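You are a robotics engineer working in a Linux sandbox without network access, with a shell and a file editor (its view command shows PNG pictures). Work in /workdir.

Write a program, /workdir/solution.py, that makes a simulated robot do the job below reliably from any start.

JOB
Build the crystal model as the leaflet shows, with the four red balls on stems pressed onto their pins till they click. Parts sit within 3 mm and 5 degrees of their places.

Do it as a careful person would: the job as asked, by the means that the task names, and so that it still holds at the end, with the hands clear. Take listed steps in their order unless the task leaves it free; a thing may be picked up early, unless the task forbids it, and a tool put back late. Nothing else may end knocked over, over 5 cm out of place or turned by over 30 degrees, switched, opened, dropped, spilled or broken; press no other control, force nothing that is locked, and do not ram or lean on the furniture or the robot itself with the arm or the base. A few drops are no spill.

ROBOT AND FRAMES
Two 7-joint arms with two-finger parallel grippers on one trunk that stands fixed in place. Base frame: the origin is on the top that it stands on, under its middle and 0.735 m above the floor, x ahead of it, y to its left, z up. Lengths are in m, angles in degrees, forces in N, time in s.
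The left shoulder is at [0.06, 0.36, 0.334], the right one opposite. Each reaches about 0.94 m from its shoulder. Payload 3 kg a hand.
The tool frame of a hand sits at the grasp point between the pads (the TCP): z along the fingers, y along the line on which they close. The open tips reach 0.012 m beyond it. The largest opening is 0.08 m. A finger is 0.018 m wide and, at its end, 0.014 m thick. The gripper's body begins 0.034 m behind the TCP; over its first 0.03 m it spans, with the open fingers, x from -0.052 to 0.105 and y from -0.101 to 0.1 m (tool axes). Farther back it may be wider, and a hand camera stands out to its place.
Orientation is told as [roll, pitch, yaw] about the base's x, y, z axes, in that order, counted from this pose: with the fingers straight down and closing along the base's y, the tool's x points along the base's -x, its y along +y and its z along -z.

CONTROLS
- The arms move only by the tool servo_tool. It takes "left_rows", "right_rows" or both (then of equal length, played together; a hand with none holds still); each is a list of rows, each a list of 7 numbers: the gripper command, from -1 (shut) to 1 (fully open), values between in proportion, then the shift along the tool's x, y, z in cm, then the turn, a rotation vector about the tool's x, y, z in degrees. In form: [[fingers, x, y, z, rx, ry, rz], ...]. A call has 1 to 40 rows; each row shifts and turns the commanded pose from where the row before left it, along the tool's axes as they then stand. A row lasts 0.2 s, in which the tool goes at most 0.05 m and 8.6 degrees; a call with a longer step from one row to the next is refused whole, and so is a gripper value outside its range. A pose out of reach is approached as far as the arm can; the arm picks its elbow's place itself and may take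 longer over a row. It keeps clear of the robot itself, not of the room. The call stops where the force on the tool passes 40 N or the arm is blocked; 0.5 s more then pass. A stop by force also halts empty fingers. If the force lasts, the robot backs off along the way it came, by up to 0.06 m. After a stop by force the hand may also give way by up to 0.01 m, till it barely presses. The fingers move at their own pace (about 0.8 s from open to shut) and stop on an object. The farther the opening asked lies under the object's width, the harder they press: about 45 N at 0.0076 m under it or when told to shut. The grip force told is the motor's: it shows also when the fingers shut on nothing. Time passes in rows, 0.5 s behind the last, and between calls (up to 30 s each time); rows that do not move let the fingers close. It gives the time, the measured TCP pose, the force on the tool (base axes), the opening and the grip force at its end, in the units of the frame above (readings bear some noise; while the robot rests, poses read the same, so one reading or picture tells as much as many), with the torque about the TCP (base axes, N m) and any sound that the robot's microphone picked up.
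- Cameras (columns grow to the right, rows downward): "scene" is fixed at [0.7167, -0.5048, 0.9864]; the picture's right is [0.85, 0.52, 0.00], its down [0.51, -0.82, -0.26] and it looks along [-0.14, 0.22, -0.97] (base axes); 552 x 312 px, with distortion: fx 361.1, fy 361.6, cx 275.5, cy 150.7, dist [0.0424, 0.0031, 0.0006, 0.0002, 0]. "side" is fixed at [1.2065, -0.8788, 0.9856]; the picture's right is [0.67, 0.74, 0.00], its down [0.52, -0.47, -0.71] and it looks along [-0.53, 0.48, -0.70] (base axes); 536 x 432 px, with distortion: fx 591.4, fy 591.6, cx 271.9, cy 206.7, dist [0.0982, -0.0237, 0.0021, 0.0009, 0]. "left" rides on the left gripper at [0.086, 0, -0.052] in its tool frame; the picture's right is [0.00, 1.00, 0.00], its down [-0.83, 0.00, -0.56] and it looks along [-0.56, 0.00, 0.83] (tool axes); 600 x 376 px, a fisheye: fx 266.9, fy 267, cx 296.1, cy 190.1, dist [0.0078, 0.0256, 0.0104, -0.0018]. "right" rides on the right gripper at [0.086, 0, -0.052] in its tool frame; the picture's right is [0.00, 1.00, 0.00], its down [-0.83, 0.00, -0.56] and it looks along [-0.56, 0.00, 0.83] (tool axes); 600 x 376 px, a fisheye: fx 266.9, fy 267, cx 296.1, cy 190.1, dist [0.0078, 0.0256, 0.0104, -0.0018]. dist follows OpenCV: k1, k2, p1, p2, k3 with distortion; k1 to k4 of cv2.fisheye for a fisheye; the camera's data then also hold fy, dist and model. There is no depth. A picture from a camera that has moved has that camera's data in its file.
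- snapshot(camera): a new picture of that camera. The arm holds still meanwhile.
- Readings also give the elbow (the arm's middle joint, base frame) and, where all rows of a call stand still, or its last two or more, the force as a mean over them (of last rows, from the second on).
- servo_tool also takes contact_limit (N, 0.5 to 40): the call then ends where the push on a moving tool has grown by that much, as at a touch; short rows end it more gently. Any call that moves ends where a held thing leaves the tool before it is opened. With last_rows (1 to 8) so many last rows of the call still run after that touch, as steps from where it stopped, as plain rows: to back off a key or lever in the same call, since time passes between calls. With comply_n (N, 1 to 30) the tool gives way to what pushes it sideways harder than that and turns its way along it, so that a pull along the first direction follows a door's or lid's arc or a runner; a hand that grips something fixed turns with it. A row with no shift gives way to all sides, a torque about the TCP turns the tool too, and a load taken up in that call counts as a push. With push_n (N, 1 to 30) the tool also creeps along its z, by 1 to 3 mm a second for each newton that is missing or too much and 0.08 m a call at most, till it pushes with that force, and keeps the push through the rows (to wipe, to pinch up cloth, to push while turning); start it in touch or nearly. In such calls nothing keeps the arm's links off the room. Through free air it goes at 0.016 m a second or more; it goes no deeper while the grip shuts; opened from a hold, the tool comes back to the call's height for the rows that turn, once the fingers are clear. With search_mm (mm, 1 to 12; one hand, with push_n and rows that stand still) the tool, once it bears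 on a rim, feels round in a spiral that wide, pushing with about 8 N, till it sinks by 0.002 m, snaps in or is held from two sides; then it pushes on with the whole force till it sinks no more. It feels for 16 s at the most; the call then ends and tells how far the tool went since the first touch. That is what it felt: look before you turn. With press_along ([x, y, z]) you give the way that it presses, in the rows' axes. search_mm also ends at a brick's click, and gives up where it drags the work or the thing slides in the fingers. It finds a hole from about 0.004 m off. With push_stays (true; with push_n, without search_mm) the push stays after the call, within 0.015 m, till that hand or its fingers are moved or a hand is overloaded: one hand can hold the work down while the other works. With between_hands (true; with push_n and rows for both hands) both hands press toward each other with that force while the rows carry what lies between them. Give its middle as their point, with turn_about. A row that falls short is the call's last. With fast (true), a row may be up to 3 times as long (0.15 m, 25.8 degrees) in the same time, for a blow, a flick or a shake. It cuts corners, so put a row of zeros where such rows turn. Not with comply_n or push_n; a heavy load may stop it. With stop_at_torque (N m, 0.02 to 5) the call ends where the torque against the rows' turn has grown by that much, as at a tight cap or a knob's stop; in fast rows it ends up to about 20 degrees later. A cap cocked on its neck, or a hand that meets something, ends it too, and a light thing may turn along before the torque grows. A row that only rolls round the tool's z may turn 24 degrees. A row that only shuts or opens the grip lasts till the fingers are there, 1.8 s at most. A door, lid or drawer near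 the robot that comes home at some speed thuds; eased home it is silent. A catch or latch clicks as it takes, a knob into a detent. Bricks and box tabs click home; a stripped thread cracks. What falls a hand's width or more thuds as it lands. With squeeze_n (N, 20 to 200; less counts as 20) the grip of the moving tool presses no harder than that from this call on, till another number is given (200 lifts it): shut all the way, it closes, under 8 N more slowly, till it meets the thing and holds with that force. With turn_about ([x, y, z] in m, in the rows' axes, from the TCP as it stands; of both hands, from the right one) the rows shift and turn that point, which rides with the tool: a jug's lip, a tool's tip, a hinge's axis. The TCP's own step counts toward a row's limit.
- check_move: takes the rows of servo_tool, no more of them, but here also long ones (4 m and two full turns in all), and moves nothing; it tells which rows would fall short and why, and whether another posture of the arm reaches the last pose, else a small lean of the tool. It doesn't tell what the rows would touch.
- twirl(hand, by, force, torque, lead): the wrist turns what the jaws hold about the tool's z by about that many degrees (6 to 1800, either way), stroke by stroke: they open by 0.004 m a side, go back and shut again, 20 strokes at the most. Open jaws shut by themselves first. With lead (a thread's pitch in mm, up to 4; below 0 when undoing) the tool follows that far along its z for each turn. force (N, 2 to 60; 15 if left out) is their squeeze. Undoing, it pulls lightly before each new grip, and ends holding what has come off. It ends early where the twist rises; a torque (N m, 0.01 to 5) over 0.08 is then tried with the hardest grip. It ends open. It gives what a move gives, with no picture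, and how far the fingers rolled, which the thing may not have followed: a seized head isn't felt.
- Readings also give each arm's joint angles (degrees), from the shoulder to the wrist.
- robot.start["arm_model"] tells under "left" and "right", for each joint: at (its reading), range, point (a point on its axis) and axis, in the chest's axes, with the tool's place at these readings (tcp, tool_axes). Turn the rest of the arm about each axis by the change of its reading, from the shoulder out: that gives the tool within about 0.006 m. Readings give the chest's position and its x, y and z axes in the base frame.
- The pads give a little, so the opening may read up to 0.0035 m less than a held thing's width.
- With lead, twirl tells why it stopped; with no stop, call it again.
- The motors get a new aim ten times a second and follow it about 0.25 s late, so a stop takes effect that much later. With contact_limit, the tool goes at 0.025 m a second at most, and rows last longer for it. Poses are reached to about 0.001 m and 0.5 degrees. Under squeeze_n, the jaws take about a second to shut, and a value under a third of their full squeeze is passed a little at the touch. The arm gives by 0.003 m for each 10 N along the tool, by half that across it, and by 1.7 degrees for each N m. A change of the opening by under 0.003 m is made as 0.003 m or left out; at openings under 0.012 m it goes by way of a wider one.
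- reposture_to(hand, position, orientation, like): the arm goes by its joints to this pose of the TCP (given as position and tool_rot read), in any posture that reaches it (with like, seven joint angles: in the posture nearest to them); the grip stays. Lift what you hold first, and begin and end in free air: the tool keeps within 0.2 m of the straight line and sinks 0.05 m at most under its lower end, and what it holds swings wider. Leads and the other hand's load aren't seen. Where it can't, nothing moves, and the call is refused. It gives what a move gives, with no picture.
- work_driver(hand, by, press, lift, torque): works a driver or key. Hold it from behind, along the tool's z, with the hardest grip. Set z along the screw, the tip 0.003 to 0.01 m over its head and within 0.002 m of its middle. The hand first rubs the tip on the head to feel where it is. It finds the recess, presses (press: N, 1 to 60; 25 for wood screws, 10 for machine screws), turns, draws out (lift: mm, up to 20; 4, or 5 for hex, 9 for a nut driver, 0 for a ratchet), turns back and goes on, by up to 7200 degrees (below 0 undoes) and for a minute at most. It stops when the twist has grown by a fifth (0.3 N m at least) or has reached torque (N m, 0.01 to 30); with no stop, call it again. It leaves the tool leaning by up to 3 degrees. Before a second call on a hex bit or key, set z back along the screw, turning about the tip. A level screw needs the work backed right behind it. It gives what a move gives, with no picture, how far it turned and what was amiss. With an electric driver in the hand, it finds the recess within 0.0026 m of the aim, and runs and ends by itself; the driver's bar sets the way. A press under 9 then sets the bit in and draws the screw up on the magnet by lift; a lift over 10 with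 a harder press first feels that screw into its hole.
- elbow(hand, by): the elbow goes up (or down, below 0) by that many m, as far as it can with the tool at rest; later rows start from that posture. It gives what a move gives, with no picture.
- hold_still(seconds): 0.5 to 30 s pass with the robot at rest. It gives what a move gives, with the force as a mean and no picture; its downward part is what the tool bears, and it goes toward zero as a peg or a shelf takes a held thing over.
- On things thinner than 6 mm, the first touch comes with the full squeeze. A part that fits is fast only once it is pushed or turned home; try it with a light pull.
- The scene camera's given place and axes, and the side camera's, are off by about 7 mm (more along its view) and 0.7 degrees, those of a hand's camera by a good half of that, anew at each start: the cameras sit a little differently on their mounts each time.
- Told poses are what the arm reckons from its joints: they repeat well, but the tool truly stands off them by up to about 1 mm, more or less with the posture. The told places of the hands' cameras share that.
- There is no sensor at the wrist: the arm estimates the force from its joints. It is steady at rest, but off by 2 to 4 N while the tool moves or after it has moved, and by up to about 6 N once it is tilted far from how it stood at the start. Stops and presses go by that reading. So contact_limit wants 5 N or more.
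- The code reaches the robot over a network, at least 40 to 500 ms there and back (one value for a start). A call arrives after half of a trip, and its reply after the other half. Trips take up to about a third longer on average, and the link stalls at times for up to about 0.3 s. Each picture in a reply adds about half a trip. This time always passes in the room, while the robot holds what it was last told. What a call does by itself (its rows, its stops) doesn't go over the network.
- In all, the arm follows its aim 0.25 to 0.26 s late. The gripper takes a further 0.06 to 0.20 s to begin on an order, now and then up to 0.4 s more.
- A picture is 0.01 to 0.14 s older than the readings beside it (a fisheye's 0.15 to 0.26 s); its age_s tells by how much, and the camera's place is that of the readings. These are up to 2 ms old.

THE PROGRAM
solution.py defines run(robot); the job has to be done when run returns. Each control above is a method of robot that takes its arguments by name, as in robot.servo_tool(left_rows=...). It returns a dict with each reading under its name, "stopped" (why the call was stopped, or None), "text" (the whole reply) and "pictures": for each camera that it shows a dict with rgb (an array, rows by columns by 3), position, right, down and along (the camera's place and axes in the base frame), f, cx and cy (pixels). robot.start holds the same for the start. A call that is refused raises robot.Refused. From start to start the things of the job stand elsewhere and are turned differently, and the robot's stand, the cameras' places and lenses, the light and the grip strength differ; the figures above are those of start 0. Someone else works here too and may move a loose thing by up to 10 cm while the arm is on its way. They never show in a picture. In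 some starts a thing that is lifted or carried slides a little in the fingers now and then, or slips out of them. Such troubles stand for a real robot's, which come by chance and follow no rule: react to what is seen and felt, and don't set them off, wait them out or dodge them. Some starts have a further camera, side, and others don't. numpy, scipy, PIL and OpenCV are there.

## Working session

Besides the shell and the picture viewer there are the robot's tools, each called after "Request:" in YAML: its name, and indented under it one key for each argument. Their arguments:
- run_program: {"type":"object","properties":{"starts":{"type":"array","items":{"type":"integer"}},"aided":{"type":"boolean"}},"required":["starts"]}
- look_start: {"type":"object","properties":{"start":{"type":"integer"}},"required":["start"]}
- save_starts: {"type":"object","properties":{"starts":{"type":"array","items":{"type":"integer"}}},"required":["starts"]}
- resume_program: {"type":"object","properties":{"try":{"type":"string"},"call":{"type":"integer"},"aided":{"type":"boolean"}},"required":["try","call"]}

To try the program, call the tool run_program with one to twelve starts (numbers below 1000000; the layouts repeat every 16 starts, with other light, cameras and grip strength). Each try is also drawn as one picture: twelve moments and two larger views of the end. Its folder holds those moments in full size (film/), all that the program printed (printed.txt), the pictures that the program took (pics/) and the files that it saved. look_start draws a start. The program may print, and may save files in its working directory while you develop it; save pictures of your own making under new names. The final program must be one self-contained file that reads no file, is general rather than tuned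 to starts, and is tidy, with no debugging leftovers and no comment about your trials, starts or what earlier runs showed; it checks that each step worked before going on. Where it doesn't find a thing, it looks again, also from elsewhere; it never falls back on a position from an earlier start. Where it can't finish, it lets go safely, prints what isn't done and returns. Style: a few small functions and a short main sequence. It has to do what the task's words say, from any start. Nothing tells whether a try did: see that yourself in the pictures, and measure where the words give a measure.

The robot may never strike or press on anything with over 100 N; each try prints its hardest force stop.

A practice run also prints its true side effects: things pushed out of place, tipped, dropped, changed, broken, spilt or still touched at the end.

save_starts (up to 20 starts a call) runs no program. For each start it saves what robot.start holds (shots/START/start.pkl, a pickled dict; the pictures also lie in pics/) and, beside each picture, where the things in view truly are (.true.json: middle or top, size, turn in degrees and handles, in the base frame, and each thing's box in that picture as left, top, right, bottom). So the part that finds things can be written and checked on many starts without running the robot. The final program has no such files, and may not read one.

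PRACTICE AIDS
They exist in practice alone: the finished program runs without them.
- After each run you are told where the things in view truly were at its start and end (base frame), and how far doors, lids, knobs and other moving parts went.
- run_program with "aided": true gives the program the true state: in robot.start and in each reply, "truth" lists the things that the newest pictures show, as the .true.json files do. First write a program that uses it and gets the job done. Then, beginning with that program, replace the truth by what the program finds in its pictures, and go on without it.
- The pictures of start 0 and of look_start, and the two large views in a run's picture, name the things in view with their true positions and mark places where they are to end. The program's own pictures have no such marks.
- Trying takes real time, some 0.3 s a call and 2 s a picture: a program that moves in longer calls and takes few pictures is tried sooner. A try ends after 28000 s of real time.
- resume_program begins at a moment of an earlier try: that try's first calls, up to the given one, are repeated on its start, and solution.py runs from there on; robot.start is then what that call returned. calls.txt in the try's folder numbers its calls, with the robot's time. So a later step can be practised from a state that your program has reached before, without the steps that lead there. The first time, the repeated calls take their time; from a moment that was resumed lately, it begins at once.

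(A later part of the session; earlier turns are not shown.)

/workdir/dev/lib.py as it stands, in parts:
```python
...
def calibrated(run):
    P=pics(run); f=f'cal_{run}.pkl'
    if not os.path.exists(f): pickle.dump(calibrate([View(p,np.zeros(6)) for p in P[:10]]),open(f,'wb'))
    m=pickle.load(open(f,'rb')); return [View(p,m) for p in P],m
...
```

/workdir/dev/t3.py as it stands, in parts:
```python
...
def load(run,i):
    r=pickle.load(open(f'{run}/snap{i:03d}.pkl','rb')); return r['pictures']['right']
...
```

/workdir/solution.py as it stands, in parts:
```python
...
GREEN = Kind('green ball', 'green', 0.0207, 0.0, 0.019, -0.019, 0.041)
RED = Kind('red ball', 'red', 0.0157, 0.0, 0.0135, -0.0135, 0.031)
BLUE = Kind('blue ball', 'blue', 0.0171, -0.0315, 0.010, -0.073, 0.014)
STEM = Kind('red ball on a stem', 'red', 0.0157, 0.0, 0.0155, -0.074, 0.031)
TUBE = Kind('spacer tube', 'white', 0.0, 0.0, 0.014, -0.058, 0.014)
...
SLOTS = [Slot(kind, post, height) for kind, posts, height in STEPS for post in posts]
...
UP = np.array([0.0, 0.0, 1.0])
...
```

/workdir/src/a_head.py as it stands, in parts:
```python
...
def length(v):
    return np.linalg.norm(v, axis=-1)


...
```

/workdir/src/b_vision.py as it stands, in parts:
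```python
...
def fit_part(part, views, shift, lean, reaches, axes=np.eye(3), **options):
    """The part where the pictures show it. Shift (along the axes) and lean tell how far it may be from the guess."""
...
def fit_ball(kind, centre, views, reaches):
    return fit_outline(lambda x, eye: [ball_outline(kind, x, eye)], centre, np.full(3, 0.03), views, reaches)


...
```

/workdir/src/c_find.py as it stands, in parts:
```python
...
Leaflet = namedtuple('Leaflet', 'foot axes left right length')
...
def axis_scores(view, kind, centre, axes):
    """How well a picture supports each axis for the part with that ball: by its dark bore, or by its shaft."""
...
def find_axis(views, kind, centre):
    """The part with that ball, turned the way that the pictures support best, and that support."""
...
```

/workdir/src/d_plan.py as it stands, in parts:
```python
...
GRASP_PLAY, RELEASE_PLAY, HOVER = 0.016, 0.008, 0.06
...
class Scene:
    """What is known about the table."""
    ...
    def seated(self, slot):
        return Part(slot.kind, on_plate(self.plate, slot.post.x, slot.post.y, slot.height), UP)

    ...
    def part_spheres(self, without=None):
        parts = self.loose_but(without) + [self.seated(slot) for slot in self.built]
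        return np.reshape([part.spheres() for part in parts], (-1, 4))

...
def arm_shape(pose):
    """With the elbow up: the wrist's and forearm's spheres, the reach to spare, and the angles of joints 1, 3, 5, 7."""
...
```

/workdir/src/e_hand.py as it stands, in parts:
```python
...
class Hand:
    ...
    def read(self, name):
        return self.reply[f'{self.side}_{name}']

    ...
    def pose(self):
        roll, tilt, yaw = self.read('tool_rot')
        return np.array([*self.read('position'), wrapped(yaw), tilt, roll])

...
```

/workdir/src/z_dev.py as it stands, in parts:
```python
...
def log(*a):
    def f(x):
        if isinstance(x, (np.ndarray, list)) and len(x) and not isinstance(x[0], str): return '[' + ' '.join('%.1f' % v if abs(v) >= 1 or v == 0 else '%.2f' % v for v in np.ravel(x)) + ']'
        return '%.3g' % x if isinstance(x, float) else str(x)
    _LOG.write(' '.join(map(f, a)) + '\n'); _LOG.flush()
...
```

```bash
cd /workdir && python3 dev/anom.py 011 30 22 | cut -c1-260 | head -70; python3 - <<'E'
import json,glob
j=json.load(open(sorted(glob.glob('/workdir/shots/0/pics/*scene*.true.json'))[0]))
print(type(j)); 
for t in (j if isinstance(j,list) else j.get('things',j)): print(str(t)[:170])
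E
grep -h snap runs/011_start*/log.txt | cut -c1-150 | awk '{print $1}' | sort | uniq -c
```

```text
===== 011_start22
4 green t=171   plan green ball [792.1 -273.4 27.0] [21.7 0.0 0.0] short 0 cost 5.66 room 10 [64.5 13.3 55.7 7.0]
   #13 move [792.1 -273.3 87.4] [21.7 0.09 -0.09] miss [-0.11 -0.21 0.28] [-0.07 -0.09 -0.01] stopped in row 3 the held thing left the tool; None [-0.20 0.50 1.9] [7.9 51.0 -1.6 77.5 1.5 51.6 -15.6
8 red t=372   plan red ball on a stem [247.8 -247.6 82.0] [45.9 50.0 0.0] short 0 cost 10.6 room 10.8 [108.9 10.
   #31 down to 110 of 96 [-0.80 0.0 2.1]
   #32 down to 110 of 96 [-1.6 1.2 2.6]
   #33 down to 110 of 96 [-1.0 1.7 3.9]
   #34 down to 110 of 96 [-1.2 1.3 2.7]
   #35 move [605.6 -241.5 84.4] [0.09 50.1 -0.00] miss [3.3 0.95 10.6] [0.11 -0.25 0.10] None None [-1.3 2.8 26.5] [16.0 53.7 -9.5 73.1 13.2 103.7 3.8]
   #35 move [605.6 -241.5 82.4] [0.09 50.1 -0.00] miss [4.6 1.4 12.1] [0.21 -0.35 0.20] None None [-0.30 3.7 30.4] [16.0 53.9 -9.5 72.9 13.3 103.7 3.8]
   #35 move [605.6 -241.5 80.4] [0.09 50.1 -0.00] miss [5.1 1.4 13.7] [0.21 -0.45 0.30] None None [0.50 4.2 32.5] [15.9 54.0 -9.5 72.6 13.3 103.7 3.8]
   #36 move [609.0 -240.3 83.1] [0.14 50.2 -0.15] miss [3.4 0.46 10.6] [0.06 -0.05 -0.15] None None [0.20 1.2 23.5] [15.7 55.0 -9.1 71.0 12.8 104.8 4.1]
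   #36 move [609.0 -240.3 81.1] [0.14 50.2 -0.15] miss [4.9 0.86 12.5] [0.16 -0.25 -0.05] None None [1.4 2.2 27.4] [15.6 55.2 -9.0 70.6 12.8 104.8 4.1]
   #36 move [609.0 -240.3 79.1] [0.14 50.2 -0.15] miss [5.0 1.1 14.4] [0.06 -0.35 -0.15] None None [2.2 1.9 29.4] [15.7 55.1 -9.1 70.8 12.7 104.6 4.2]
   #38 move [602.9 -240.2 84.6] [-0.11 50.2 -0.15] miss [3.3 1.0 7.7] [-0.39 -0.15 -0.45] None None [0.30 1.9 21.2] [15.8 53.6 -8.8 73.7 12.7 103.3 4.6]
   #38 move [602.9 -240.2 82.6] [-0.11 50.2 -0.15] miss [4.1 1.2 9.7] [-0.39 -0.15 -0.45] None None [0.60 2.1 23.6] [15.7 53.7 -8.8 73.4 12.7 103.4 4.6]
   #38 move [602.9 -240.2 80.6] [-0.11 50.2 -0.15] miss [5.1 1.1 11.4] [-0.29 -0.25 -0.35] None None [1.9 2.6 27.4] [15.7 53.8 -8.8 73.3 12.7 103.4 4.5]
   #38 move [602.9 -240.2 78.6] [-0.11 50.2 -0.15] miss [5.9 1.7 12.9] [-0.39 -0.45 -0.45] None None [3.6 2.7 29.4] [15.7 53.9 -8.8 73.1 12.7 103.3 4.6]
   #39 move [606.0 -240.1 83.9] [0.04 50.2 -0.30] miss [2.5 0.68 6.8] [-0.14 -0.05 -0.40] None None [-0.20 2.2 15.1] [15.5 54.4 -8.4 72.5 12.2 103.9 4.5]
   #39 move [606.0 -240.1 81.9] [0.04 50.2 -0.30] miss [3.8 0.88 8.5] [-0.14 -0.15 -0.40] None None [1.2 2.9 18.8] [15.4 54.5 -8.4 72.2 12.2 103.8 4.5]
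   #39 move [606.0 -240.1 79.9] [0.04 50.2 -0.30] miss [4.9 1.1 9.9] [0.06 -0.25 -0.20] None None [2.6 3.6 20.5] [15.4 54.7 -8.3 71.9 12.2 103.8 4.4]
   #39 move [606.0 -240.1 77.9] [0.04 50.2 -0.30] miss [5.6 1.4 11.6] [-0.14 -0.45 -0.40] None None [4.0 3.5 24.8] [15.4 54.9 -8.3 71.7 12.2 103.8 4.5]
===== 011_start30
0 red t=32.4   plan red ball [695.0 -225.5 21.5] [102.0 0.0 0.0] short 3.01 cost 7.91 room 7.23 [151.0 8.9 7.2 4.
   #3 move [550.6 -238.1 140.1] [75.0 0.32 -0.09] miss [-0.09 0.30 38.0] [-0.30 0.18 -0.11] stopped in row 4 the force on the tool changed None [-0.10 0.40 1.8] [4.0 6.6 10.0 135.8 -2.7 37.9 -58.6
   #3 down to 175 of 136 [-0.10 0.40 1.8]
   #4 move [551.1 -236.6 139.8] [75.0 0.52 -0.09] miss [0.02 -0.15 40.2] [0.20 -0.02 -0.01] stopped in row 4 the force on the tool changed None [0.10 -0.20 2.4] [4.0 6.5 10.2 135.6 -2.7 38.2 -59.0
   #4 down to 178 of 136 [0.10 -0.20 2.4]
18 green t=665   plan green ball [946.9 -290.3 27.0] [184.5 42.0 0.0] short 3.01 cost 13.5 room 5.62 [6.6 5.6 13.3 
   #61 move [943.0 -290.8 28.2] [184.5 42.0 0.0] miss [3.3 -1.1 28.0] [0.01 0.70 -0.10] stopped in row 5 the arm was blocked; the comm None [2.2 1.4 1.9] [-7.4 83.1 22.8 43.0 -43.3 15.6 -159.7]
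   #62 move [943.5 -291.2 28.2] [184.5 42.0 0.0] miss [3.6 -0.84 19.0] [-0.60 0.60 -0.50] stopped in row 8 the arm was blocked (forearm  None [2.4 -0.90 2.1] [-5.0 84.6 18.9 40.6 -35.5 15.1 -163.4]
<class 'dict'>
{'name': 'strontium ball', 'centre': [0.689, -0.318, 0.027], 'size': [0.041, 0.041, 0.038], 'yaw': 2.0, 'tilt': 0, 'foot_top_z': [0.008, 0.046], 'box': [299, 175, 315, 19
{'name': 'spacer tube', 'centre': [0.209, -0.271, 0.044], 'size': [0.014, 0.014, 0.072], 'yaw': 5.0, 'tilt': 0, 'foot_top_z': [0.008, 0.08], 'box': [166, 73, 178, 89]}
{'name': 'strontium ball', 'centre': [0.686, -0.246, 0.027], 'size': [0.041, 0.041, 0.038], 'yaw': 2.0, 'tilt': 0, 'foot_top_z': [0.008, 0.046], 'box': [312, 152, 327, 16
{'name': 'strontium ball', 'centre': [0.761, -0.315, 0.027], 'size': [0.041, 0.041, 0.038], 'yaw': 2.0, 'tilt': 0, 'foot_top_z': [0.008, 0.046], 'box': [323, 187, 339, 20
{'name': 'spacer tube', 'centre': [0.258, -0.267, 0.044], 'size': [0.014, 0.014, 0.072], 'yaw': 5.0, 'tilt': 0, 'foot_top_z': [0.008, 0.08], 'box': [182, 81, 192, 96]}
{'name': 'strontium ball', 'centre': [0.758, -0.243, 0.027], 'size': [0.041, 0.041, 0.038], 'yaw': 2.0, 'tilt': 0, 'foot_top_z': [0.008, 0.046], 'box': [335, 165, 351, 18
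{'name': 'strontium ball', 'centre': [0.833, -0.312, 0.027], 'size': [0.041, 0.041, 0.038], 'yaw': 2.0, 'tilt': 0, 'foot_top_z': [0.008, 0.046], 'box': [347, 200, 364, 21
{'name': 'spacer tube', 'centre': [0.356, -0.258, 0.044], 'size': [0.014, 0.014, 0.072], 'yaw': 5.0, 'tilt': 0, 'foot_top_z': [0.008, 0.08], 'box': [212, 96, 221, 110]}
{'name': 'strontium ball', 'centre': [0.83, -0.24, 0.027], 'size': [0.041, 0.041, 0.038], 'yaw': 2.0, 'tilt': 0, 'foot_top_z': [0.008, 0.046], 'box': [359, 177, 375, 193]
{'name': 'strontium ball', 'centre': [0.904, -0.31, 0.027], 'size': [0.041, 0.041, 0.038], 'yaw': 2.0, 'tilt': 0, 'foot_top_z': [0.008, 0.046], 'box': [372, 214, 389, 230
{'name': 'spacer tube', 'centre': [0.404, -0.254, 0.044], 'size': [0.014, 0.014, 0.072], 'yaw': 5.0, 'tilt': 0, 'foot_top_z': [0.008, 0.08], 'box': [228, 103, 236, 116]}
{'name': 'strontium ball', 'centre': [0.902, -0.238, 0.027], 'size': [0.041, 0.041, 0.038], 'yaw': 2.0, 'tilt': 0, 'foot_top_z': [0.008, 0.046], 'box': [383, 190, 400, 20
{'name': 'oxygen ball', 'centre': [0.683, -0.174, 0.022], 'size': [0.031, 0.031, 0.027], 'yaw': 2.0, 'tilt': 0, 'foot_top_z': [0.008, 0.035], 'box': [326, 133, 337, 144]}
{'name': 'oxygen ball', 'centre': [0.755, -0.171, 0.022], 'size': [0.031, 0.031, 0.027], 'yaw': 2.0, 'tilt': 0, 'foot_top_z': [0.008, 0.035], 'box': [349, 145, 360, 156]}
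{'name': 'titanium ball', 'centre': [0.307, -0.262, 0.049], 'size': [0.034, 0.034, 0.083], 'yaw': 5.0, 'tilt': 0, 'foot_top_z': [0.008, 0.091], 'box': [195, 86, 208, 102]
{'name': 'oxygen stem', 'centre': [0.205, -0.191, 0.053], 'size': [0.032, 0.03, 0.09], 'yaw': 95.0, 'tilt': 0, 'foot_top_z': [0.008, 0.098], 'box': [178, 47, 192, 67]}
     38 move
     38 press
```

```bash
cd /workdir && cat dev/t3.py dev/t6.py; sed -n 1,60p runs/011_start16/log.txt | cut -c1-170; grep -A14 -m1 "== 6 " runs/011_start16/log.txt | cut -c1-200;  grep -B3 -A3 -m3 "press" runs/011_start16/log.txt | cut -c1-200
```

```text
import pickle,sys,time,os,glob
os.chdir('/workdir/tmp')
exec(''.join(open(f).read() for f in sorted(glob.glob('/workdir/src/*.py'))))
_LOG=sys.stdout
def load(run,i):
    r=pickle.load(open(f'{run}/snap{i:03d}.pkl','rb')); return r['pictures']['right']
for s in sys.argv[1:]:
    run=f'/workdir/runs/005_start{s}'; print('=====',s); t=time.time()
    if not os.path.exists(f'scene{s}.pkl'):
        V=[View(load(run,i),np.zeros(6)) for i in range(10)]
        m=calibrate(V); [v.seat(m) for v in V]; P=find_plate(V); L=find_leaflet(V,P); parts=find_parts(V,L); print(len(parts),time.time()-t)
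        pickle.dump((P,tuple(L),[(p.kind.name,p.at) for p in parts]),open(f'scene{s}.pkl','wb'))
    P,L,pp=pickle.load(open(f'scene{s}.pkl','rb')); K={k.name:k for k in(GREEN,RED,BLUE,STEM,TUBE)}
    sc=Scene(P,Leaflet(*L),[Part(K[n],a,UP) for n,a in pp])
    for slot in SLOTS:
        t=time.time()
        try: part,pose=next(plan_grasps(sc,slot))
        except StopIteration: print('NONE',slot); continue
        sc.loose.remove(part); sc.pegs.append(np.r_[part.at[:2],0.016]); g=part.in_tool(pose)
        c,yaw,rel=plan_setting(sc,slot,g,pose[3])
        w=route(sc,pose,holding_upright(g,np.r_[sc.seated(slot).at[:2],0.185-slot.kind.foot],yaw),slot.kind.width,g)
        log('      set',c,yaw,rel*1000,'h',w[0][2],'t',time.time()-t); sc.built.append(slot)
exec(open('/workdir/dev/lib.py').read())
ims=[]
for s in sys.argv[1:]:
    run=f'012_start{s}'; V,m=calibrated(run); V=V[-10:]; print('=====',s); t=time.time()
    P,L,pp=pickle.load(open(f'/workdir/runs/{run}/scene.pkl','rb')); L=Leaflet(*L)
    parts=find_parts(V,L,[]); print(len(parts),'t',time.time()-t)
    pickle.dump((P,tuple(L),[(p.kind.name,p.at,p.axis) for p in parts],pp),open(f'fallen{s}.pkl','wb'))
    row=[]
    for v in (V[4],V[6]):
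        im=cv2.resize(v.picture['rgb'][...,::-1],None,fx=2,fy=2,interpolation=cv2.INTER_CUBIC)
        for p in parts:
            if p.axis[2]<0.999:
                for pts,_,seen,_ in part_outline(p,v.eye):
                    for q in v.pixel(pts)[seen]: cv2.circle(im,tuple(np.round((q*2+.5)*8).astype(int).tolist()),8,(255,0,255),-1,cv2.LINE_AA,3)
        row.append(im[220:680,330:930] if v is V[4] else im[180:640,220:820])
    ims.append(np.hstack(row))
cv2.imwrite('m.png',np.vstack(ims))
calib 101 14 [4.1 1.6 -1.6] [-0.18 -0.08 0.36] 0.476
plate [550.2 -240.5] -0.0736 0.806
leaflet 459 [0.57 -0.11 0.0] [0.03 -0.87 0.50] -0.187 0.2 0.272
   tube [210.0 -271.0 80.0] [1.8] 0.634
   tube [259.0 -267.0 80.0] [1.9] 0.816
   tube [356.0 -259.0 80.0] [2.5] 0.927
   tube [405.0 -255.0 80.0] [3.3] 0.887
   tube [437.0 -66.0 80.0] [0.77] 0.327
   green ball [830.1 -241.8 27.1]
   green ball [686.2 -246.9 26.8]
   green ball [758.2 -244.3 26.9]
   green ball [902.1 -239.1 26.7]
   green ball [832.8 -313.6 26.7]
   green ball [760.8 -316.1 26.7]
   green ball [688.7 -318.7 26.8]
   green ball [904.7 -311.0 26.8]
   red ball [268.7 -185.7 82.4]
   red ball [331.8 -180.5 82.3]
   red ball [683.5 -175.1 21.3]
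   red ball [394.9 -175.2 82.2]
   red ball [205.8 -191.1 82.7]
   red ball [755.4 -172.4 21.1]
   red ball [535.4 139.8 185.8]
   blue ball [307.0 -262.8 49.9]
== 0 red ball Post(x=0.0, y=0.0, tip=0.1645) t 33.6
  plan red ball [755.4 -172.4 21.5] [45.1 0.0 0.0] short 3.01 cost 8.51 room 7.23 [79.7 10.5 32.9 4.2]
    hover [0.18 0.41 0.00] share 0.797 q [14.5 48.0 0.80 83.5 -0.90 48.3 -29.5]
      #1 hover
    shut [0.87 0.36 2.6] [1.1 0.20 2.7]
    grip [1.8 0.50 2.0] axis [-0.01 -0.10 -0.00] share 0.844 gap 30.4
      #2 grip
  setting 3.23 59.9 0.146
    grip [2.1 0.12 2.0] axis [0.13 -0.22 0.00] share 0.719 gap 30.4
      #3 grip
    plate [-0.00 0.16] -0.0079 share 0.854
    miss [0.22 1.2 -13.0] [-0.17 0.22 0.12]
    down to 147 of 146 [1.1 -1.2 1.4]
== 1 green ball Post(x=-0.055, y=0.055, tip=0.17) t 85.9
  plan green ball [688.7 -318.7 27.0] [-41.2 0.0 0.0] short 0 cost 4.71 room 10 [170.2 13.3 13.2 7.0]
    hover [0.78 -0.25 0.01] share 0.75 q [3.9 33.9 -0.20 109.0 0.60 36.8 44.2]
      #4 hover
    shut [0.22 -0.01 -0.21] [0.90 -1.6 0.90]
    grip [1.6 0.58 -0.19] axis [-0.10 -0.25 0.00] share 0.766 gap 40.3
      #5 grip
  setting 3.59 59.9 0.147
    grip [2.0 0.24 -0.20] axis [-0.03 -0.04 -0.00] share 0.797 gap 40.3
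      #6 grip
    plate [-0.35 -0.06] -0.0106 share 0.813
    miss [-0.49 -0.12 -7.4] [0.02 -0.21 -0.13]
    down to 149 of 147 [2.1 -0.80 2.2]
== 2 green ball Post(x=0.055, y=0.055, tip=0.17) t 121
  plan green ball [686.2 -246.9 27.0] [-19.8 0.0 0.0] short 0 cost 4.88 room 9.06 [164.0 9.1 9.7 7.0]
    hover [0.59 0.30 0.00] share 0.812 q [8.3 34.8 2.0 107.4 -1.7 37.7 31.3]
      #7 hover
    shut [-0.46 0.38 -0.40] [1.6 -1.6 1.5]
    grip [0.71 0.53 -1.2] axis [0.07 -0.16 -0.00] share 0.766 gap 40
      #8 grip
  setting 3.5 59.9 0.147
    grip [1.5 0.16 -1.2] axis [0.06 -0.02 0.00] share 0.766 gap 40
      #9 grip
== 6 red ball on a stem Post(x=0.0, y=0.055, tip=0.034) t 249
  plan red ball on a stem [394.9 -175.2 82.0] [43.9 0.0 0.0] short 0 cost 4.03 room 23.4 [84.9 23.4 128.2 62.0]
    hover [0.07 0.53 0.01] share 0.873 q [24.3 -5.7 4.8 159.5 1.0 26.3 -15.5]
      #19 hover
    shut [0.44 0.07 0.09] [0.50 0.60 3.0]
    grip [1.2 0.49 -0.45] axis [0.00 -0.42 -0.00] share 0.843 gap 30.2
      #20 grip
  setting 5.53 45 0.096
    grip [1.6 0.09 -0.74] axis [0.06 -0.19 0.00] share 0.88 gap 30.2
      #21 grip
    plate [-0.24 0.30] -0.028 share 0.86
    miss [0.14 -0.61 -0.36] [0.05 0.10 0.26]
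    grip [1.4 0.38 -1.1] axis [0.23 0.05 0.00] share 0.843 gap 30.2
      #22 grip
    plate [0.13 0.45] -0.0638 share 0.989
    miss [1.4 0.77 -1.5] [0.05 0.05 0.49]
    move [551.5 -184.0 95.9] [45.0 0.55 0.29] miss [0.23 -0.57 1.7] [-0.05 -0.05 0.21] stopped in row 6 (right hand): the force on the tool changed None [1.3 0.30 1.1] [20.8 19.3 -1.1 132.5 1.3 28.9 -
    down to 98.7 of 96 [1.3 0.30 1.1]
    press 95.6 97.4 [0.40 0.20 5.8] None
    press 93.6 97.3 [0.40 -0.50 10.0] None
    move [551.7 -184.6 91.6] [44.9 0.50 0.50] miss [0.70 0.30 5.6] [0.0 -0.20 0.0] None None [-0.80 0.50 14.2] [20.7 19.4 -1.0 132.4 1.4 28.7 -26.4]
    press 91.6 97.2 [-0.80 0.50 14.2] None
    move [551.7 -184.6 89.6] [44.9 0.50 0.50] miss [0.90 0.80 6.5] [0.0 -0.30 -0.10] None snap [-0.80 -0.50 17.3] [20.8 19.6 -1.0 132.5 1.3 28.3 -26.3]
    press 89.6 96.1 [-0.80 -0.50 17.3] snap
== 7 red ball on a stem Post(x=-0.055, y=0.0, tip=0.034) t 295
```

```bash
cd /workdir && grep -A22 "== 18 " runs/011_start30/log.txt | cut -c1-330; grep -h "reposture\|elbow" runs/011_start30/calls.txt | cut -c1-250 | head; tail -5 runs/011_start30/printed.txt; cat > dev/t7.py <<'E'
exec(open('/workdir/dev/lib.py').read())
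import re
rows=[]
for d in sorted(glob.glob('/workdir/runs/011_start*')):
    for l in open(d+'/log.txt'):
        f=[float(x) for x in re.findall(r'-?\d+\.?\d*(?:e-?\d+)?',l)]
        if l.split()[0]=='plan': pose=np.r_[np.array(f[:3])/1000,f[3:6]]; pose[2]+=HOVER
        if l.split()[0]=='hover':
            q=np.array(f[4:]); m=np.array(arm_shape(pose)[2]); e=q[::2]-m
            if abs(e[1:3]).max()>8: print(d[-7:],np.round(pose,2),q,np.round(e))
            rows.append(e)
print(len(rows),np.percentile(abs(np.array(rows)),[50,90,99],axis=0))
E
python3 dev/t7.py
```

```text
== 18 green ball Post(x=0.055, y=-0.055, tip=0.17) t 665
  plan green ball [946.9 -290.3 27.0] [184.5 42.0 0.0] short 3.01 cost 13.5 room 5.62 [6.6 5.6 13.3 4.6]
    hover [-1.1 -0.30 -0.00] share 0.703 q [-8.9 76.4 22.8 50.5 -44.2 16.1 -157.7]
      #61 hover
    move [943.0 -290.8 28.2] [184.5 42.0 0.0] miss [3.3 -1.1 28.0] [0.01 0.70 -0.10] stopped in row 5 (right hand): the arm was blocked; the comm None [2.2 1.4 1.9] [-7.4 83.1 22.8 43.0 -43.3 15.6 -159.7]
plate [550.5 -239.5] 0.0596 0.443
   green ball [495.5 -185.0 150.6]
   green ball [605.8 -184.5 150.8]
   green ball [496.6 -294.5 150.8]
   green ball [947.4 -290.2 25.2]
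   green ball [653.2 146.0 -35.2]
   red ball [495.9 -239.6 95.9]
   red ball [551.1 -239.0 150.6]
   red ball [605.9 -239.4 95.8]
   red ball [550.9 -294.8 96.3]
   red ball [550.6 -184.9 95.9]
   blue ball [550.9 -238.9 95.8]
  plan green ball [947.4 -290.2 27.0] [184.5 42.0 0.0] short 3.01 cost 13.4 room 5.68 [6.1 5.7 12.6 4.6]
    hover [-1.1 -0.75 -0.00] share 0.703 q [-6.6 75.4 18.1 51.3 -36.9 14.8 -160.3]
      #62 hover
    move [943.5 -291.2 28.2] [184.5 42.0 0.0] miss [3.6 -0.84 19.0] [-0.60 0.60 -0.50] stopped in row 8 (right hand): the arm was blocked (forearm  None [2.4 -0.90 2.1] [-5.0 84.6 18.9 40.6 -35.5 15.1 -163.4]
plate [550.6 -239.4] 0.036 0.449
   green ball [947.0 -290.1 25.7]
24 55.1 s reposture_to
118 211.2 s reposture_to
235 428.6 s reposture_to
428 776.0 s reposture_to





start16 [ 0.76 -0.32  0.09 48.6   0.    0.  ] [ -3.6  45.    8.6  89.2  -8.2  46.5 -40.5] [-7.  9. -8.  5.]
start16 [  0.9   -0.31   0.09 153.3   20.     0.  ] [   0.6   69.8    8.5   48.5  -24.7   46.6 -136.4] [ -4.   8. -10.   4.]
start17 [ 0.36 -0.22  0.14 40.2   0.    0.  ] [ 17.7 -13.7   8.9 168.1   4.3  25.2 -17.6] [-8.  9.  4. -3.]
start17 [  0.3   -0.23   0.14 133.9    0.    10.  ] [  23.2  -20.6    8.3  172.     0.9   38.2 -103.8] [-7.  8.  5. -3.]
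start18 [  0.93  -0.26   0.09 171.2   42.     0.  ] [   1.9   69.7    5.2   56.9  -46.7   16.8 -128.5] [-3.  5. -9.  4.]
start19 [  0.92  -0.21   0.09 175.3   30.     0.  ] [   5.6   68.4    8.8   55.4  -28.9   29.5 -146.7] [ -5.   9. -13.   6.]
start20 [ 0.4  -0.24  0.14 19.6   0.    0.  ] [ 11.   -8.6   9.4 162.7   2.8  25.7  -1.9] [-9.  9.  3. -2.]
start20 [ 0.34 -0.23  0.14 40.    0.    0.  ] [ 16.8 -18.   10.5 172.1   6.9  25.8 -19.2] [-8. 10.  7. -4.]
start20 [ 0.25 -0.3   0.13 33.1  30.    0.  ] [-18.  -23.1  47.5 171.3  14.1  55.9 -21.8] [-40.  48.  21. -17.]
start20 [ 0.2  -0.29  0.13 40.9  42.    0.  ] [ 20.4 -14.1  13.1 171.1  -3.4  64.2  -6.4] [-11.  13.   4.  -3.]
start21 [  0.3   -0.28   0.14 -71.     0.   -15.  ] [ 11.2 -22.5   9.7 172.6   5.1  44.8  86.3] [-8. 10.  5. -4.]
start21 [  0.93  -0.38   0.09 163.4   30.     0.  ] [  -5.1   70.3    7.2   52.1  -26.    30.6 -148.5] [ -4.   7. -11.   5.]
start22 [ 0.36 -0.19  0.14 44.7   0.    0.  ] [ 22.1 -11.6   8.6 166.    4.3  25.6 -18.2] [-8.  9.  4. -3.]
start23 [  0.94  -0.23   0.09 188.4   35.     0.  ] [   5.1   72.9    5.9   50.1   -9.7   22.3 -175.5] [ -3.   6. -10.   4.]
start30 [  0.7   -0.23   0.08 102.     0.     0.  ] [  4.1  37.1   8.4 104.3  -8.   38.8 -84.6] [-8.  8. -8.  5.]
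start30 [  0.92  -0.22   0.09 174.1   30.     0.  ] [   5.3   70.3    8.1   51.6  -26.9   31.1 -148.2] [ -4.   8. -11.   5.]
start30 [  0.95  -0.29   0.09 184.5   42.     0.  ] [  -8.9   76.4   22.8   50.5  -44.2   16.1 -157.7] [-13.  23. -44.  22.]
start30 [  0.95  -0.29   0.09 184.5   42.     0.  ] [  -6.6   75.4   18.1   51.3  -36.9   14.8 -160.3] [-11.  18. -37.  20.]
start31 [  0.88  -0.28   0.09 155.4   10.     0.  ] [   2.5   67.9    7.7   49.   -14.5   55.2 -143.2] [-4.  8. -8.  3.]
start31 [ 0.3  -0.37  0.14 28.5  20.    0.  ] [ 10.9 -21.1  -9.4 171.4 -15.8  48.8 -13.4] [ 8. -9. -4.  3.]
start31 [ 0.34 -0.29  0.14 44.5   0.   10.  ] [ 19.1 -19.9  -8.6 172.2   9.6  33.4 -41.6] [ 7. -9. -6.  4.]
start31 [  0.95  -0.27   0.09 170.5   42.     0.  ] [  -0.5   73.3    9.9   50.4  -48.2   20.2 -131.2] [ -6.  10. -19.  10.]
start31 [  0.96  -0.35   0.09 180.9   42.     0.  ] [ -12.7   77.2   24.1   49.1  -45.8   16.9 -157.3] [-14.  24. -46.  23.]
186 [[ 2.10181102  2.8         1.5031402   1.11087396]
 [ 6.39104657  7.95        6.44543371  3.51518953]
 [13.41914363 22.995      37.9959194  20.0931443 ]]
```

```bash
cd /workdir && python3 - <<'E'
import pickle
s=pickle.load(open('shots/0/start.pkl','rb'))
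m=s['arm_model']['right']
for k,v in m.items(): print(k,str(v)[:900])
E
grep -A40 "== 18 " runs/011_start30/log.txt | tail -18 | cut -c1-250; grep -A14 "== 18 " runs/011_start31/log.txt | cut -c1-250; grep -h "^  plan green" runs/011_start*/log.txt | awk '{gsub(/\[/,""); if ($4>900) print}' | sort -k4 -n
```

```text
at [-23.23, -23.46, 0.57, 141.8, 0.25, 61.66, -22.87]
range [[-164.0, 164.0], [-99.0, 99.0], [-164.0, 164.0], [6.0, 174.0], [-164.0, 164.0], [-33.0, 179.0], [-209.0, 119.0]]
point [[0.06, -0.36, 0.0], [0.06, -0.36, 0.0], [-0.0556, -0.3104, 0.2899], [0.0143, -0.3395, 0.3228], [0.362, -0.4855, 0.213], [0.362, -0.4855, 0.213], [0.4431, -0.5197, 0.106]]
axis [[0.0, 0.0, 1.0], [0.3945, 0.9189, 0.0], [-0.3658, 0.157, 0.9173], [0.3861, 0.9224, -0.0039], [0.8111, -0.3416, -0.4748], [0.388, 0.9216, -0.0001], [-0.0001, -0.0001, -1.0]]
slides [False, False, False, False, False, False, False]
tcp [0.4431, -0.5197, 0.006]
tool_axes [[-1.0, -0.0006, 0.0001], [-0.0006, 1.0, -0.0001], [-0.0001, -0.0001, -1.0]]
   green ball [495.5 -184.8 150.6]
   green ball [605.9 -184.2 150.7]
   green ball [496.8 -294.5 150.9]
   green ball [653.2 146.6 -35.3]
   red ball [495.8 -239.6 96.0]
   red ball [551.1 -294.6 96.2]
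   red ball [551.1 -238.9 150.6]
   red ball [605.8 -239.3 95.8]
   red ball [550.7 -184.9 96.1]
   blue ball [550.6 -239.0 95.7]
   blue ball [529.7 -232.7 27.0]
  plan green ball [947.0 -290.1 27.0] [184.5 42.0 0.0] short 3.01 cost 13.4 room 5.66 [6.5 5.7 13.2 4.6]
    hover [-0.99 -0.56 -0.00] share 0.625 q [5.1 73.0 -1.1 53.9 0.30 11.1 -179.4]
      #63 hover
    shut [1.3 0.27 2.4] [3.3 0.20 1.1]
    grip [0.48 0.32 2.5] axis [-0.18 -0.94 -0.16] share 0.719 gap 39.3
      #64 grip
  setting 0.527 60 0.152
== 18 green ball Post(x=0.055, y=-0.055, tip=0.17) t 766
plate [550.8 -239.4] 0.0477 0.443
   green ball [495.8 -295.0 151.3]
   green ball [495.7 -184.2 150.9]
   green ball [606.2 -184.0 150.8]
   red ball [495.7 -239.3 96.0]
   red ball [551.2 -239.1 150.7]
   red ball [605.7 -239.0 95.7]
   red ball [550.9 -294.4 96.4]
   red ball [550.6 -184.4 95.4]
   blue ball [550.7 -239.6 96.6]
plate [551.0 -239.4] 0.0286 0.423
   tube [511.0 -50.0 80.0] [0.79] 0.24
   green ball [496.0 -184.3 151.1]
   green ball [606.5 -184.1 151.2]
  plan green ball 901.1 -295.5 27.0] 154.4 20.0 0.0] short 0 cost 6.88 room 7.3 9.1 8.5 41.5 4.3]
  plan green ball 902.1 -239.1 27.0] 173.2 20.0 0.0] short 0 cost 6.99 room 7.3 7.7 23.7 36.2 4.3]
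  plan green ball 902.8 -367.5 27.0] 149.5 20.0 0.0] short 0 cost 6.86 room 7.3 9.8 27.1 51.2 4.3]
  plan green ball 904.7 -311.0 27.0] 153.3 20.0 0.0] short 0 cost 12.8 room 3.37 6.5 3.4 44.9 4.3]
  plan green ball 915.0 -205.1 27.0] 175.3 30.0 0.0] short 6.01 cost 19.3 room 3.83 13.6 3.8 6.6 7.1]
  plan green ball 917.8 -277.0 27.0] 155.5 30.0 0.0] short 0 cost 8.74 room 6.61 7.9 21.5 7.1 3.6]
  plan green ball 919.9 -338.0 27.0] 151.5 30.0 0.0] short 0 cost 8.72 room 6.61 9.4 20.9 26.4 3.6]
  plan green ball 923.0 -222.2 27.0] 174.1 30.0 0.0] short 6.01 cost 15.7 room 6.09 9.0 9.7 6.1 7.1]
  plan green ball 923.5 -265.9 27.0] 156.2 30.0 0.0] short 6.01 cost 16.4 room 5.51 6.0 8.1 5.5 7.1]
  plan green ball 928.2 -385.0 27.0] 163.4 30.0 0.0] short 0 cost 8.82 room 6.61 8.9 16.7 22.7 3.6]
  plan green ball 930.9 -336.8 27.0] 181.5 30.0 0.0] short 0 cost 8.89 room 6.61 8.9 19.0 40.2 3.6]
  plan green ball 931.5 -264.9 27.0] 171.2 42.0 0.0] short 3.01 cost 17.7 room 3.56 13.5 3.6 6.7 4.6]
  plan green ball 936.1 -313.3 27.0] 153.1 39.0 0.0] short 3.01 cost 14.6 room 4.81 5.0 6.6 4.8 4.7]
  plan green ball 936.6 -301.8 27.0] 183.8 35.0 0.0] short 6.01 cost 20.1 room 3.77 14.3 3.8 36.1 6.5]
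  plan green ball 938.8 -229.8 27.0] 188.4 35.0 0.0] short 6.01 cost 18.1 room 4.75 4.7 15.4 11.2 6.5]
  plan green ball 946.9 -290.3 27.0] 184.5 42.0 0.0] short 3.01 cost 13.5 room 5.62 6.6 5.6 13.3 4.6]
  plan green ball 947.0 -290.1 27.0] 184.5 42.0 0.0] short 3.01 cost 13.4 room 5.66 6.5 5.7 13.2 4.6]
  plan green ball 947.4 -290.2 27.0] 184.5 42.0 0.0] short 3.01 cost 13.4 room 5.68 6.1 5.7 12.6 4.6]
  plan green ball 949.5 -274.7 27.0] 170.5 42.0 0.0] short 9.02 cost 24.8 room 5.4 5.4 8.0 6.8 6.9]
  plan green ball 957.4 -346.3 27.0] 180.9 42.0 0.0] short 9.02 cost 25.7 room 5.12 5.1 8.0 6.4 6.9]
  plan green ball 957.4 -346.4 27.0] 180.9 42.0 0.0] short 9.02 cost 25.8 room 5.04 5.0 8.0 6.3 6.9]
```

```bash
cd /workdir && cat > dev/t8.py <<'E'
exec(open('/workdir/dev/lib.py').read())
import re
K={k.name:k for k in(GREEN,RED,BLUE,STEM,TUBE)}
pos={};neg={};sup={}
for s in sys.argv[1:]:
    run=f'011_start{s}'; V,m=calibrated(run)
    P,L,pp=pickle.load(open(f'/workdir/runs/{run}/scene.pkl','rb'))
    i=10; post=[]; first=True
    for l in open(f'/workdir/runs/{run}/log.txt'):
        if l.startswith('=='):
            if not first: post.append(i); i+=1
            first=False
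        if '#' in l: i+=1
    post.append(i)
    if i+1!=len(V): print(s,'mismatch',i,len(V)); continue
    sc=Scene(P,Leaflet(*L),[],np.zeros((0,3)))
    def share(views,slot,built):
        sc.built=built
        p,sh=fit_part(sc.seated(slot),views,0.001,1e-4,(4,2),cover=sc.part_spheres() if built else np.zeros((0,4)))
        return sh,length(p.at-sc.seated(slot).at)*1000
    for k,slot in enumerate(SLOTS):
        key=(slot.kind.name,slot.height)
        pos.setdefault(key,[]).append(share([V[post[k]]],slot,SLOTS[:k]))
        if k: neg.setdefault(key,[]).append(share([V[post[k-1]]],slot,SLOTS[:k]))
for key in pos:
    print(key); print('  pos',np.round(np.sort(np.array(pos[key])[:,0]),2),'d',np.array(pos[key])[:,1].max().round(1))
    if key in neg: print('  neg',np.round(np.sort(np.array(neg[key])[:,0]),2))
E
python3 dev/t8.py 16 17 18 19 20 21 23 2>&1 | grep -v calib
```

```text
18 mismatch 92 103
20 mismatch 90 101
('red ball', 0.041)
  pos [0.91 0.91 0.92 0.92 0.94] d 0.8
('green ball', 0.041)
  pos [0.77 0.8  0.81 0.83 0.83 0.83 0.84 0.84 0.84 0.84 0.86 0.86 0.88 0.88 0.89 0.89 0.89 0.91 0.91 0.91] d 1.1
  neg [0.   0.   0.   0.   0.   0.11 0.14 0.14 0.16 0.16 0.17 0.17 0.17 0.19 0.19 0.19 0.23 0.23 0.27 0.36]
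('blue ball', 0.1275)
  pos [0.57 0.64 0.65 0.67 0.71] d 0.8
  neg [0.18 0.2  0.2  0.21 0.23]
('red ball on a stem', 0.096)
  pos [0.82 0.84 0.85 0.88 0.92 0.92 0.93 0.94 0.94 0.95 0.96 0.96 0.98 0.99 0.99 1.   1.   1.   1.   1.  ] d 1.1
  neg [0.   0.   0.   0.01 0.03 0.04 0.05 0.05 0.05 0.05 0.06 0.07 0.1  0.1  0.11 0.14 0.15 0.17 0.19 0.21]
('spacer tube', 0.118)
  pos [0.39 0.52 0.64 0.64 0.66 0.71 0.72 0.73 0.75 0.75 0.76 0.77 0.78 0.79 0.79 0.79 0.81 0.81 0.83 0.91] d 1.0
  neg [0.   0.   0.06 0.08 0.12 0.17 0.17 0.17 0.19 0.19 0.19 0.23 0.23 0.23 0.24 0.24 0.26 0.26 0.27 0.3 ]
('red ball', 0.151)
  pos [0.75 0.77 0.8  0.81 0.86] d 0.8
  neg [0.11 0.19 0.22 0.23 0.23]
('green ball', 0.151)
  pos [0.72 0.73 0.77 0.77 0.78 0.8  0.8  0.81 0.81 0.81 0.81 0.81 0.83 0.83 0.83 0.83 0.83 0.84 0.86 0.86] d 1.3
  neg [0.   0.   0.   0.   0.   0.03 0.08 0.09 0.09 0.09 0.11 0.12 0.16 0.16 0.16 0.17 0.19 0.2  0.27 0.3 ]
```

```bash
cd /workdir && cat > dev/t9.py <<'E'
exec(open('/workdir/dev/lib.py').read())
import re
for s in sys.argv[1:]:
    run=f'011_start{s}'; V,m=calibrated(run)
    P,L,pp=pickle.load(open(f'/workdir/runs/{run}/scene.pkl','rb'))
    idx=[i for i in range(len(V)-9) if all(length(V[i+j].picture['position']-V[j].picture['position'])<0.005 for j in range(10))]
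    n=[0];cur=0
    for l in open(f'/workdir/runs/{run}/log.txt'):
        if l.startswith('=='): cur=int(l.split()[1])
        if l.startswith('plate') and cur: n.append(cur)
    sc=Scene(P,Leaflet(*L),[],np.zeros((0,3)))
    for i,nb in list(zip(idx,n))[:2]:
        out=[]
        for k,slot in enumerate(SLOTS):
            sc.built=SLOTS[:min(k,nb)]
            sh=[fit_part(sc.seated(slot),[v],0.001,1e-4,(4,2),cover=sc.part_spheres())[1] for v in V[i:i+10]]
            out.append(np.sort(sh)[-3:].mean())
        print(s,nb,np.round(out[:nb],2),'|',np.round(out[nb:],2))
E
python3 dev/t9.py 18 20 22 30 31 2>&1 | grep -v calib
```

```text
18 0 [] | [0.24 0.26 0.24 0.2  0.21 0.2  0.12 0.17 0.15 0.17 0.29 0.28 0.25 0.26 0.2  0.27 0.31 0.22 0.21]
18 12 [0.64 0.71 0.66 0.94 0.95 0.84 0.99 1.   0.99 1.   0.81 0.76] | [0.31 0.37 0.31 0.26 0.34 0.21 0.26]
20 0 [] | [0.29 0.29 0.31 0.25 0.24 0.27 0.18 0.26 0.24 0.29 0.28 0.27 0.31 0.28 0.26 0.29 0.34 0.24 0.21]
20 12 [0.6  0.57 0.61 0.94 0.93 0.86 0.94 1.   0.98 1.   0.82 0.88] | [0.41 0.36 0.32 0.24 0.3  0.22 0.23]
22 0 [] | [0.25 0.25 0.22 0.17 0.16 0.2  0.14 0.18 0.11 0.13 0.28 0.25 0.21 0.25 0.19 0.33 0.23 0.16 0.2 ]
22 4 [0.97 0.93 0.92 0.94] | [0.19 0.24 0.23 0.17 0.12 0.14 0.36 0.31 0.28 0.24 0.21 0.33 0.26 0.14 0.17]
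30 0 [] | [0.26 0.23 0.24 0.18 0.17 0.21 0.08 0.18 0.14 0.14 0.27 0.27 0.27 0.24 0.22 0.26 0.21 0.1  0.2 ]
30 18 [0.63 0.56 0.68 0.62 0.67 0.6  0.94 0.99 0.99 1.   0.51 0.59 0.44 0.91 0.94 0.99 0.87 0.96] | [0.21]
31 0 [] | [0.25 0.17 0.25 0.19 0.19 0.22 0.08 0.14 0.14 0.15 0.24 0.27 0.26 0.22 0.2  0.24 0.19 0.17 0.23]
31 2 [0.98 0.94] | [0.23 0.19 0.19 0.26 0.16 0.2  0.11 0.13 0.32 0.25 0.3  0.21 0.18 0.25 0.23 0.18 0.17]
```

```bash
cd /workdir && cat > dev/t10.py <<'E'
exec(open('/workdir/dev/lib.py').read())
import re
K={k.name:k for k in(GREEN,RED,BLUE,STEM,TUBE)}
C=np.array([[0,1,0],[-0.83,0,-0.56],[-0.56,0,0.83]]); C=Rotation.from_matrix(C.T).as_matrix()
for s in sys.argv[1:]:
    run=f'011_start{s}'; V,m=calibrated(run)
    i=10; first=True; out={}
    for l in open(f'/workdir/runs/{run}/log.txt'):
        if l.startswith('=='):
            if not first: i+=1
            first=False; kind=SLOTS[int(l.split()[1])].kind
        if '#' in l:
            if 'grip' in l and kind in (GREEN,RED):
                v=V[i]; R=v.told@C.T; tcp=v.picture['position']-R@[0.086,0,-0.052]
                c,sh=fit_ball(kind,tcp+R@[0.001,0,0.002],[v],(12,8,4,2))
                a=axis_scores(v,kind,c,UP[None])[0]
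                p,b=find_axis([v],kind,c)
                ang=np.degrees(np.arccos(abs(p.axis[2])))
                tilt=np.degrees(np.arccos(-R[2,2]))
                out.setdefault(kind.name,[]).append((tilt,a,b,ang))
            i+=1
    for k,o in out.items():
        o=np.array(o); print(s,k); print(np.round(o.T,2))
E
python3 dev/t10.py 16 17 19 21 23 2>&1 | grep -v calib
```

```text
16 red ball
[[0.19 0.18 0.03 0.02]
 [0.19 0.19 0.16 0.19]
 [0.32 0.32 0.31 0.31]
 [9.81 8.97 8.88 8.65]]
16 green ball
[[ 0.2   0.36  0.16  0.38  0.27  0.36  0.25  0.57  0.19  0.55  0.24  0.07 19.81 20.34 19.81 20.52]
 [ 0.17  0.18  0.17  0.17  0.17  0.17  0.17  0.18  0.17  0.17  0.17  0.17  0.11  0.23  0.15  0.21]
 [ 0.25  0.25  0.25  0.25  0.26  0.26  0.26  0.27  0.27  0.26  0.26  0.24  0.28  0.31  0.32  0.31]
 [ 6.83  0.93  1.    0.41  1.32  8.79  8.59  8.42  8.79  8.94  9.9   6.67  4.43  1.53  7.61  4.34]]
17 red ball
[[ 0.5   0.38  0.3   0.41]
 [ 0.19  0.2  -0.05  0.19]
 [ 0.32  0.32  0.25  0.32]
 [10.21  9.26 12.2   9.41]]
17 green ball
[[ 0.03  0.25  0.29  0.06  0.07  0.08  0.09  0.24  0.18  0.25  0.16  0.21  0.13  0.1  19.75 20.3  19.93 20.05]
 [ 0.17  0.18  0.17  0.17  0.17  0.17  0.17  0.17  0.18  0.18  0.17  0.18  0.17  0.18  0.1   0.26  0.1   0.27]
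 [ 0.27  0.26  0.27  0.26  0.25  0.26  0.27  0.27  0.27  0.27  0.27  0.26  0.27  0.26  0.32  0.32  0.3   0.32]
 [ 8.48  1.17  6.34  8.66  0.14  8.41  6.37  7.84  9.74  7.46  1.42  7.91  4.26  7.72  8.55  3.88  9.84  1.34]]
19 red ball
[[ 0.24  0.49  0.29  0.2 ]
 [ 0.14  0.18  0.18  0.18]
 [ 0.29  0.31  0.3   0.31]
 [11.75 10.31 10.54  8.92]]
19 green ball
[[ 0.06  0.43  0.25  0.14  0.1   0.22  0.43  0.32  0.08  0.07  0.4  10.15 10.59 29.65 29.9  29.85 30.3 ]
 [ 0.16  0.16  0.15  0.15  0.15  0.16  0.15  0.15  0.15  0.16  0.16  0.28  0.21  0.28  0.29  0.16  0.27]
 [ 0.24  0.24  0.25  0.23  0.25  0.25  0.24  0.24  0.24  0.25  0.24  0.31  0.32  0.32  0.32  0.32  0.32]
 [ 5.63  2.87  6.43  6.72  4.91  6.17  9.72 10.06  8.24  1.26  5.76  2.95  5.49  2.55  1.36  6.14  3.18]]
21 red ball
[[ 0.08  0.15  0.46  0.18]
 [ 0.17  0.18  0.17  0.17]
 [ 0.32  0.31  0.3   0.3 ]
 [ 7.1   9.21 10.94  9.31]]
21 green ball
[[ 0.27  0.28  0.41  0.22  0.16  0.19  0.07  0.15  9.73 10.15  9.69 10.27 38.67 39.49 29.94 30.19]
 [ 0.15  0.16  0.15  0.15  0.15  0.15  0.15  0.15  0.26  0.24  0.26  0.26  0.32  0.32  0.23  0.22]
 [ 0.23  0.23  0.24  0.23  0.25  0.24  0.23  0.24  0.32  0.32  0.32  0.32  0.32  0.32  0.32  0.32]
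 [ 4.42  4.97  0.96  5.87  1.38  8.9   4.32  9.9   5.76  6.24  1.26  6.09  3.57  1.57  6.43  3.58]]
23 red ball
[[ 0.15  0.44  0.16  0.27  0.58  0.55]
 [ 0.13  0.13  0.13  0.14  0.14  0.13]
 [ 0.26  0.27  0.27  0.28  0.24  0.19]
 [ 9.37  9.24 10.24  9.74  7.9   3.51]]
23 green ball
[[ 0.1   0.17  0.17  0.26  0.05  0.17  0.16  0.16 10.03  9.99  9.69  9.68 34.72 35.36 34.74 35.54]
 [ 0.    0.    0.    0.    0.   -0.    0.   -0.    0.    0.    0.    0.    0.29  0.32  0.32  0.32]
 [ 0.06  0.09  0.08  0.12  0.07  0.09  0.06  0.1   0.    0.07  0.05  0.07  0.32  0.32  0.32  0.32]
 [31.67 38.75 35.49 41.63 37.1  32.32 32.99 39.74  7.86 36.04 30.84 38.07  2.68  0.59  1.91  0.75]]
```

```bash
cd /workdir && python3 - <<'E'
import cv2,numpy as np
rows=[]
for s,ns in ((23,(2,5,8,11)),(16,(2,5,8,11)),(19,(2,5,8,11))):
    rows.append(np.hstack([cv2.imread(f'runs/011_start{s}/o{n:03d}.jpg')[400:752,420:780] for n in ns]))
cv2.imwrite('tmp/m.png',np.vstack(rows))
E
grep -n "#" runs/011_start23/log.txt | head -12
```

```text
30:      #1 hover
33:      #2 grip
36:      #3 grip
43:      #4 hover
46:      #5 grip
49:      #6 grip
56:      #7 hover
59:      #8 grip
62:      #9 grip
69:      #10 hover
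72:      #11 grip
75:      #12 grip
```

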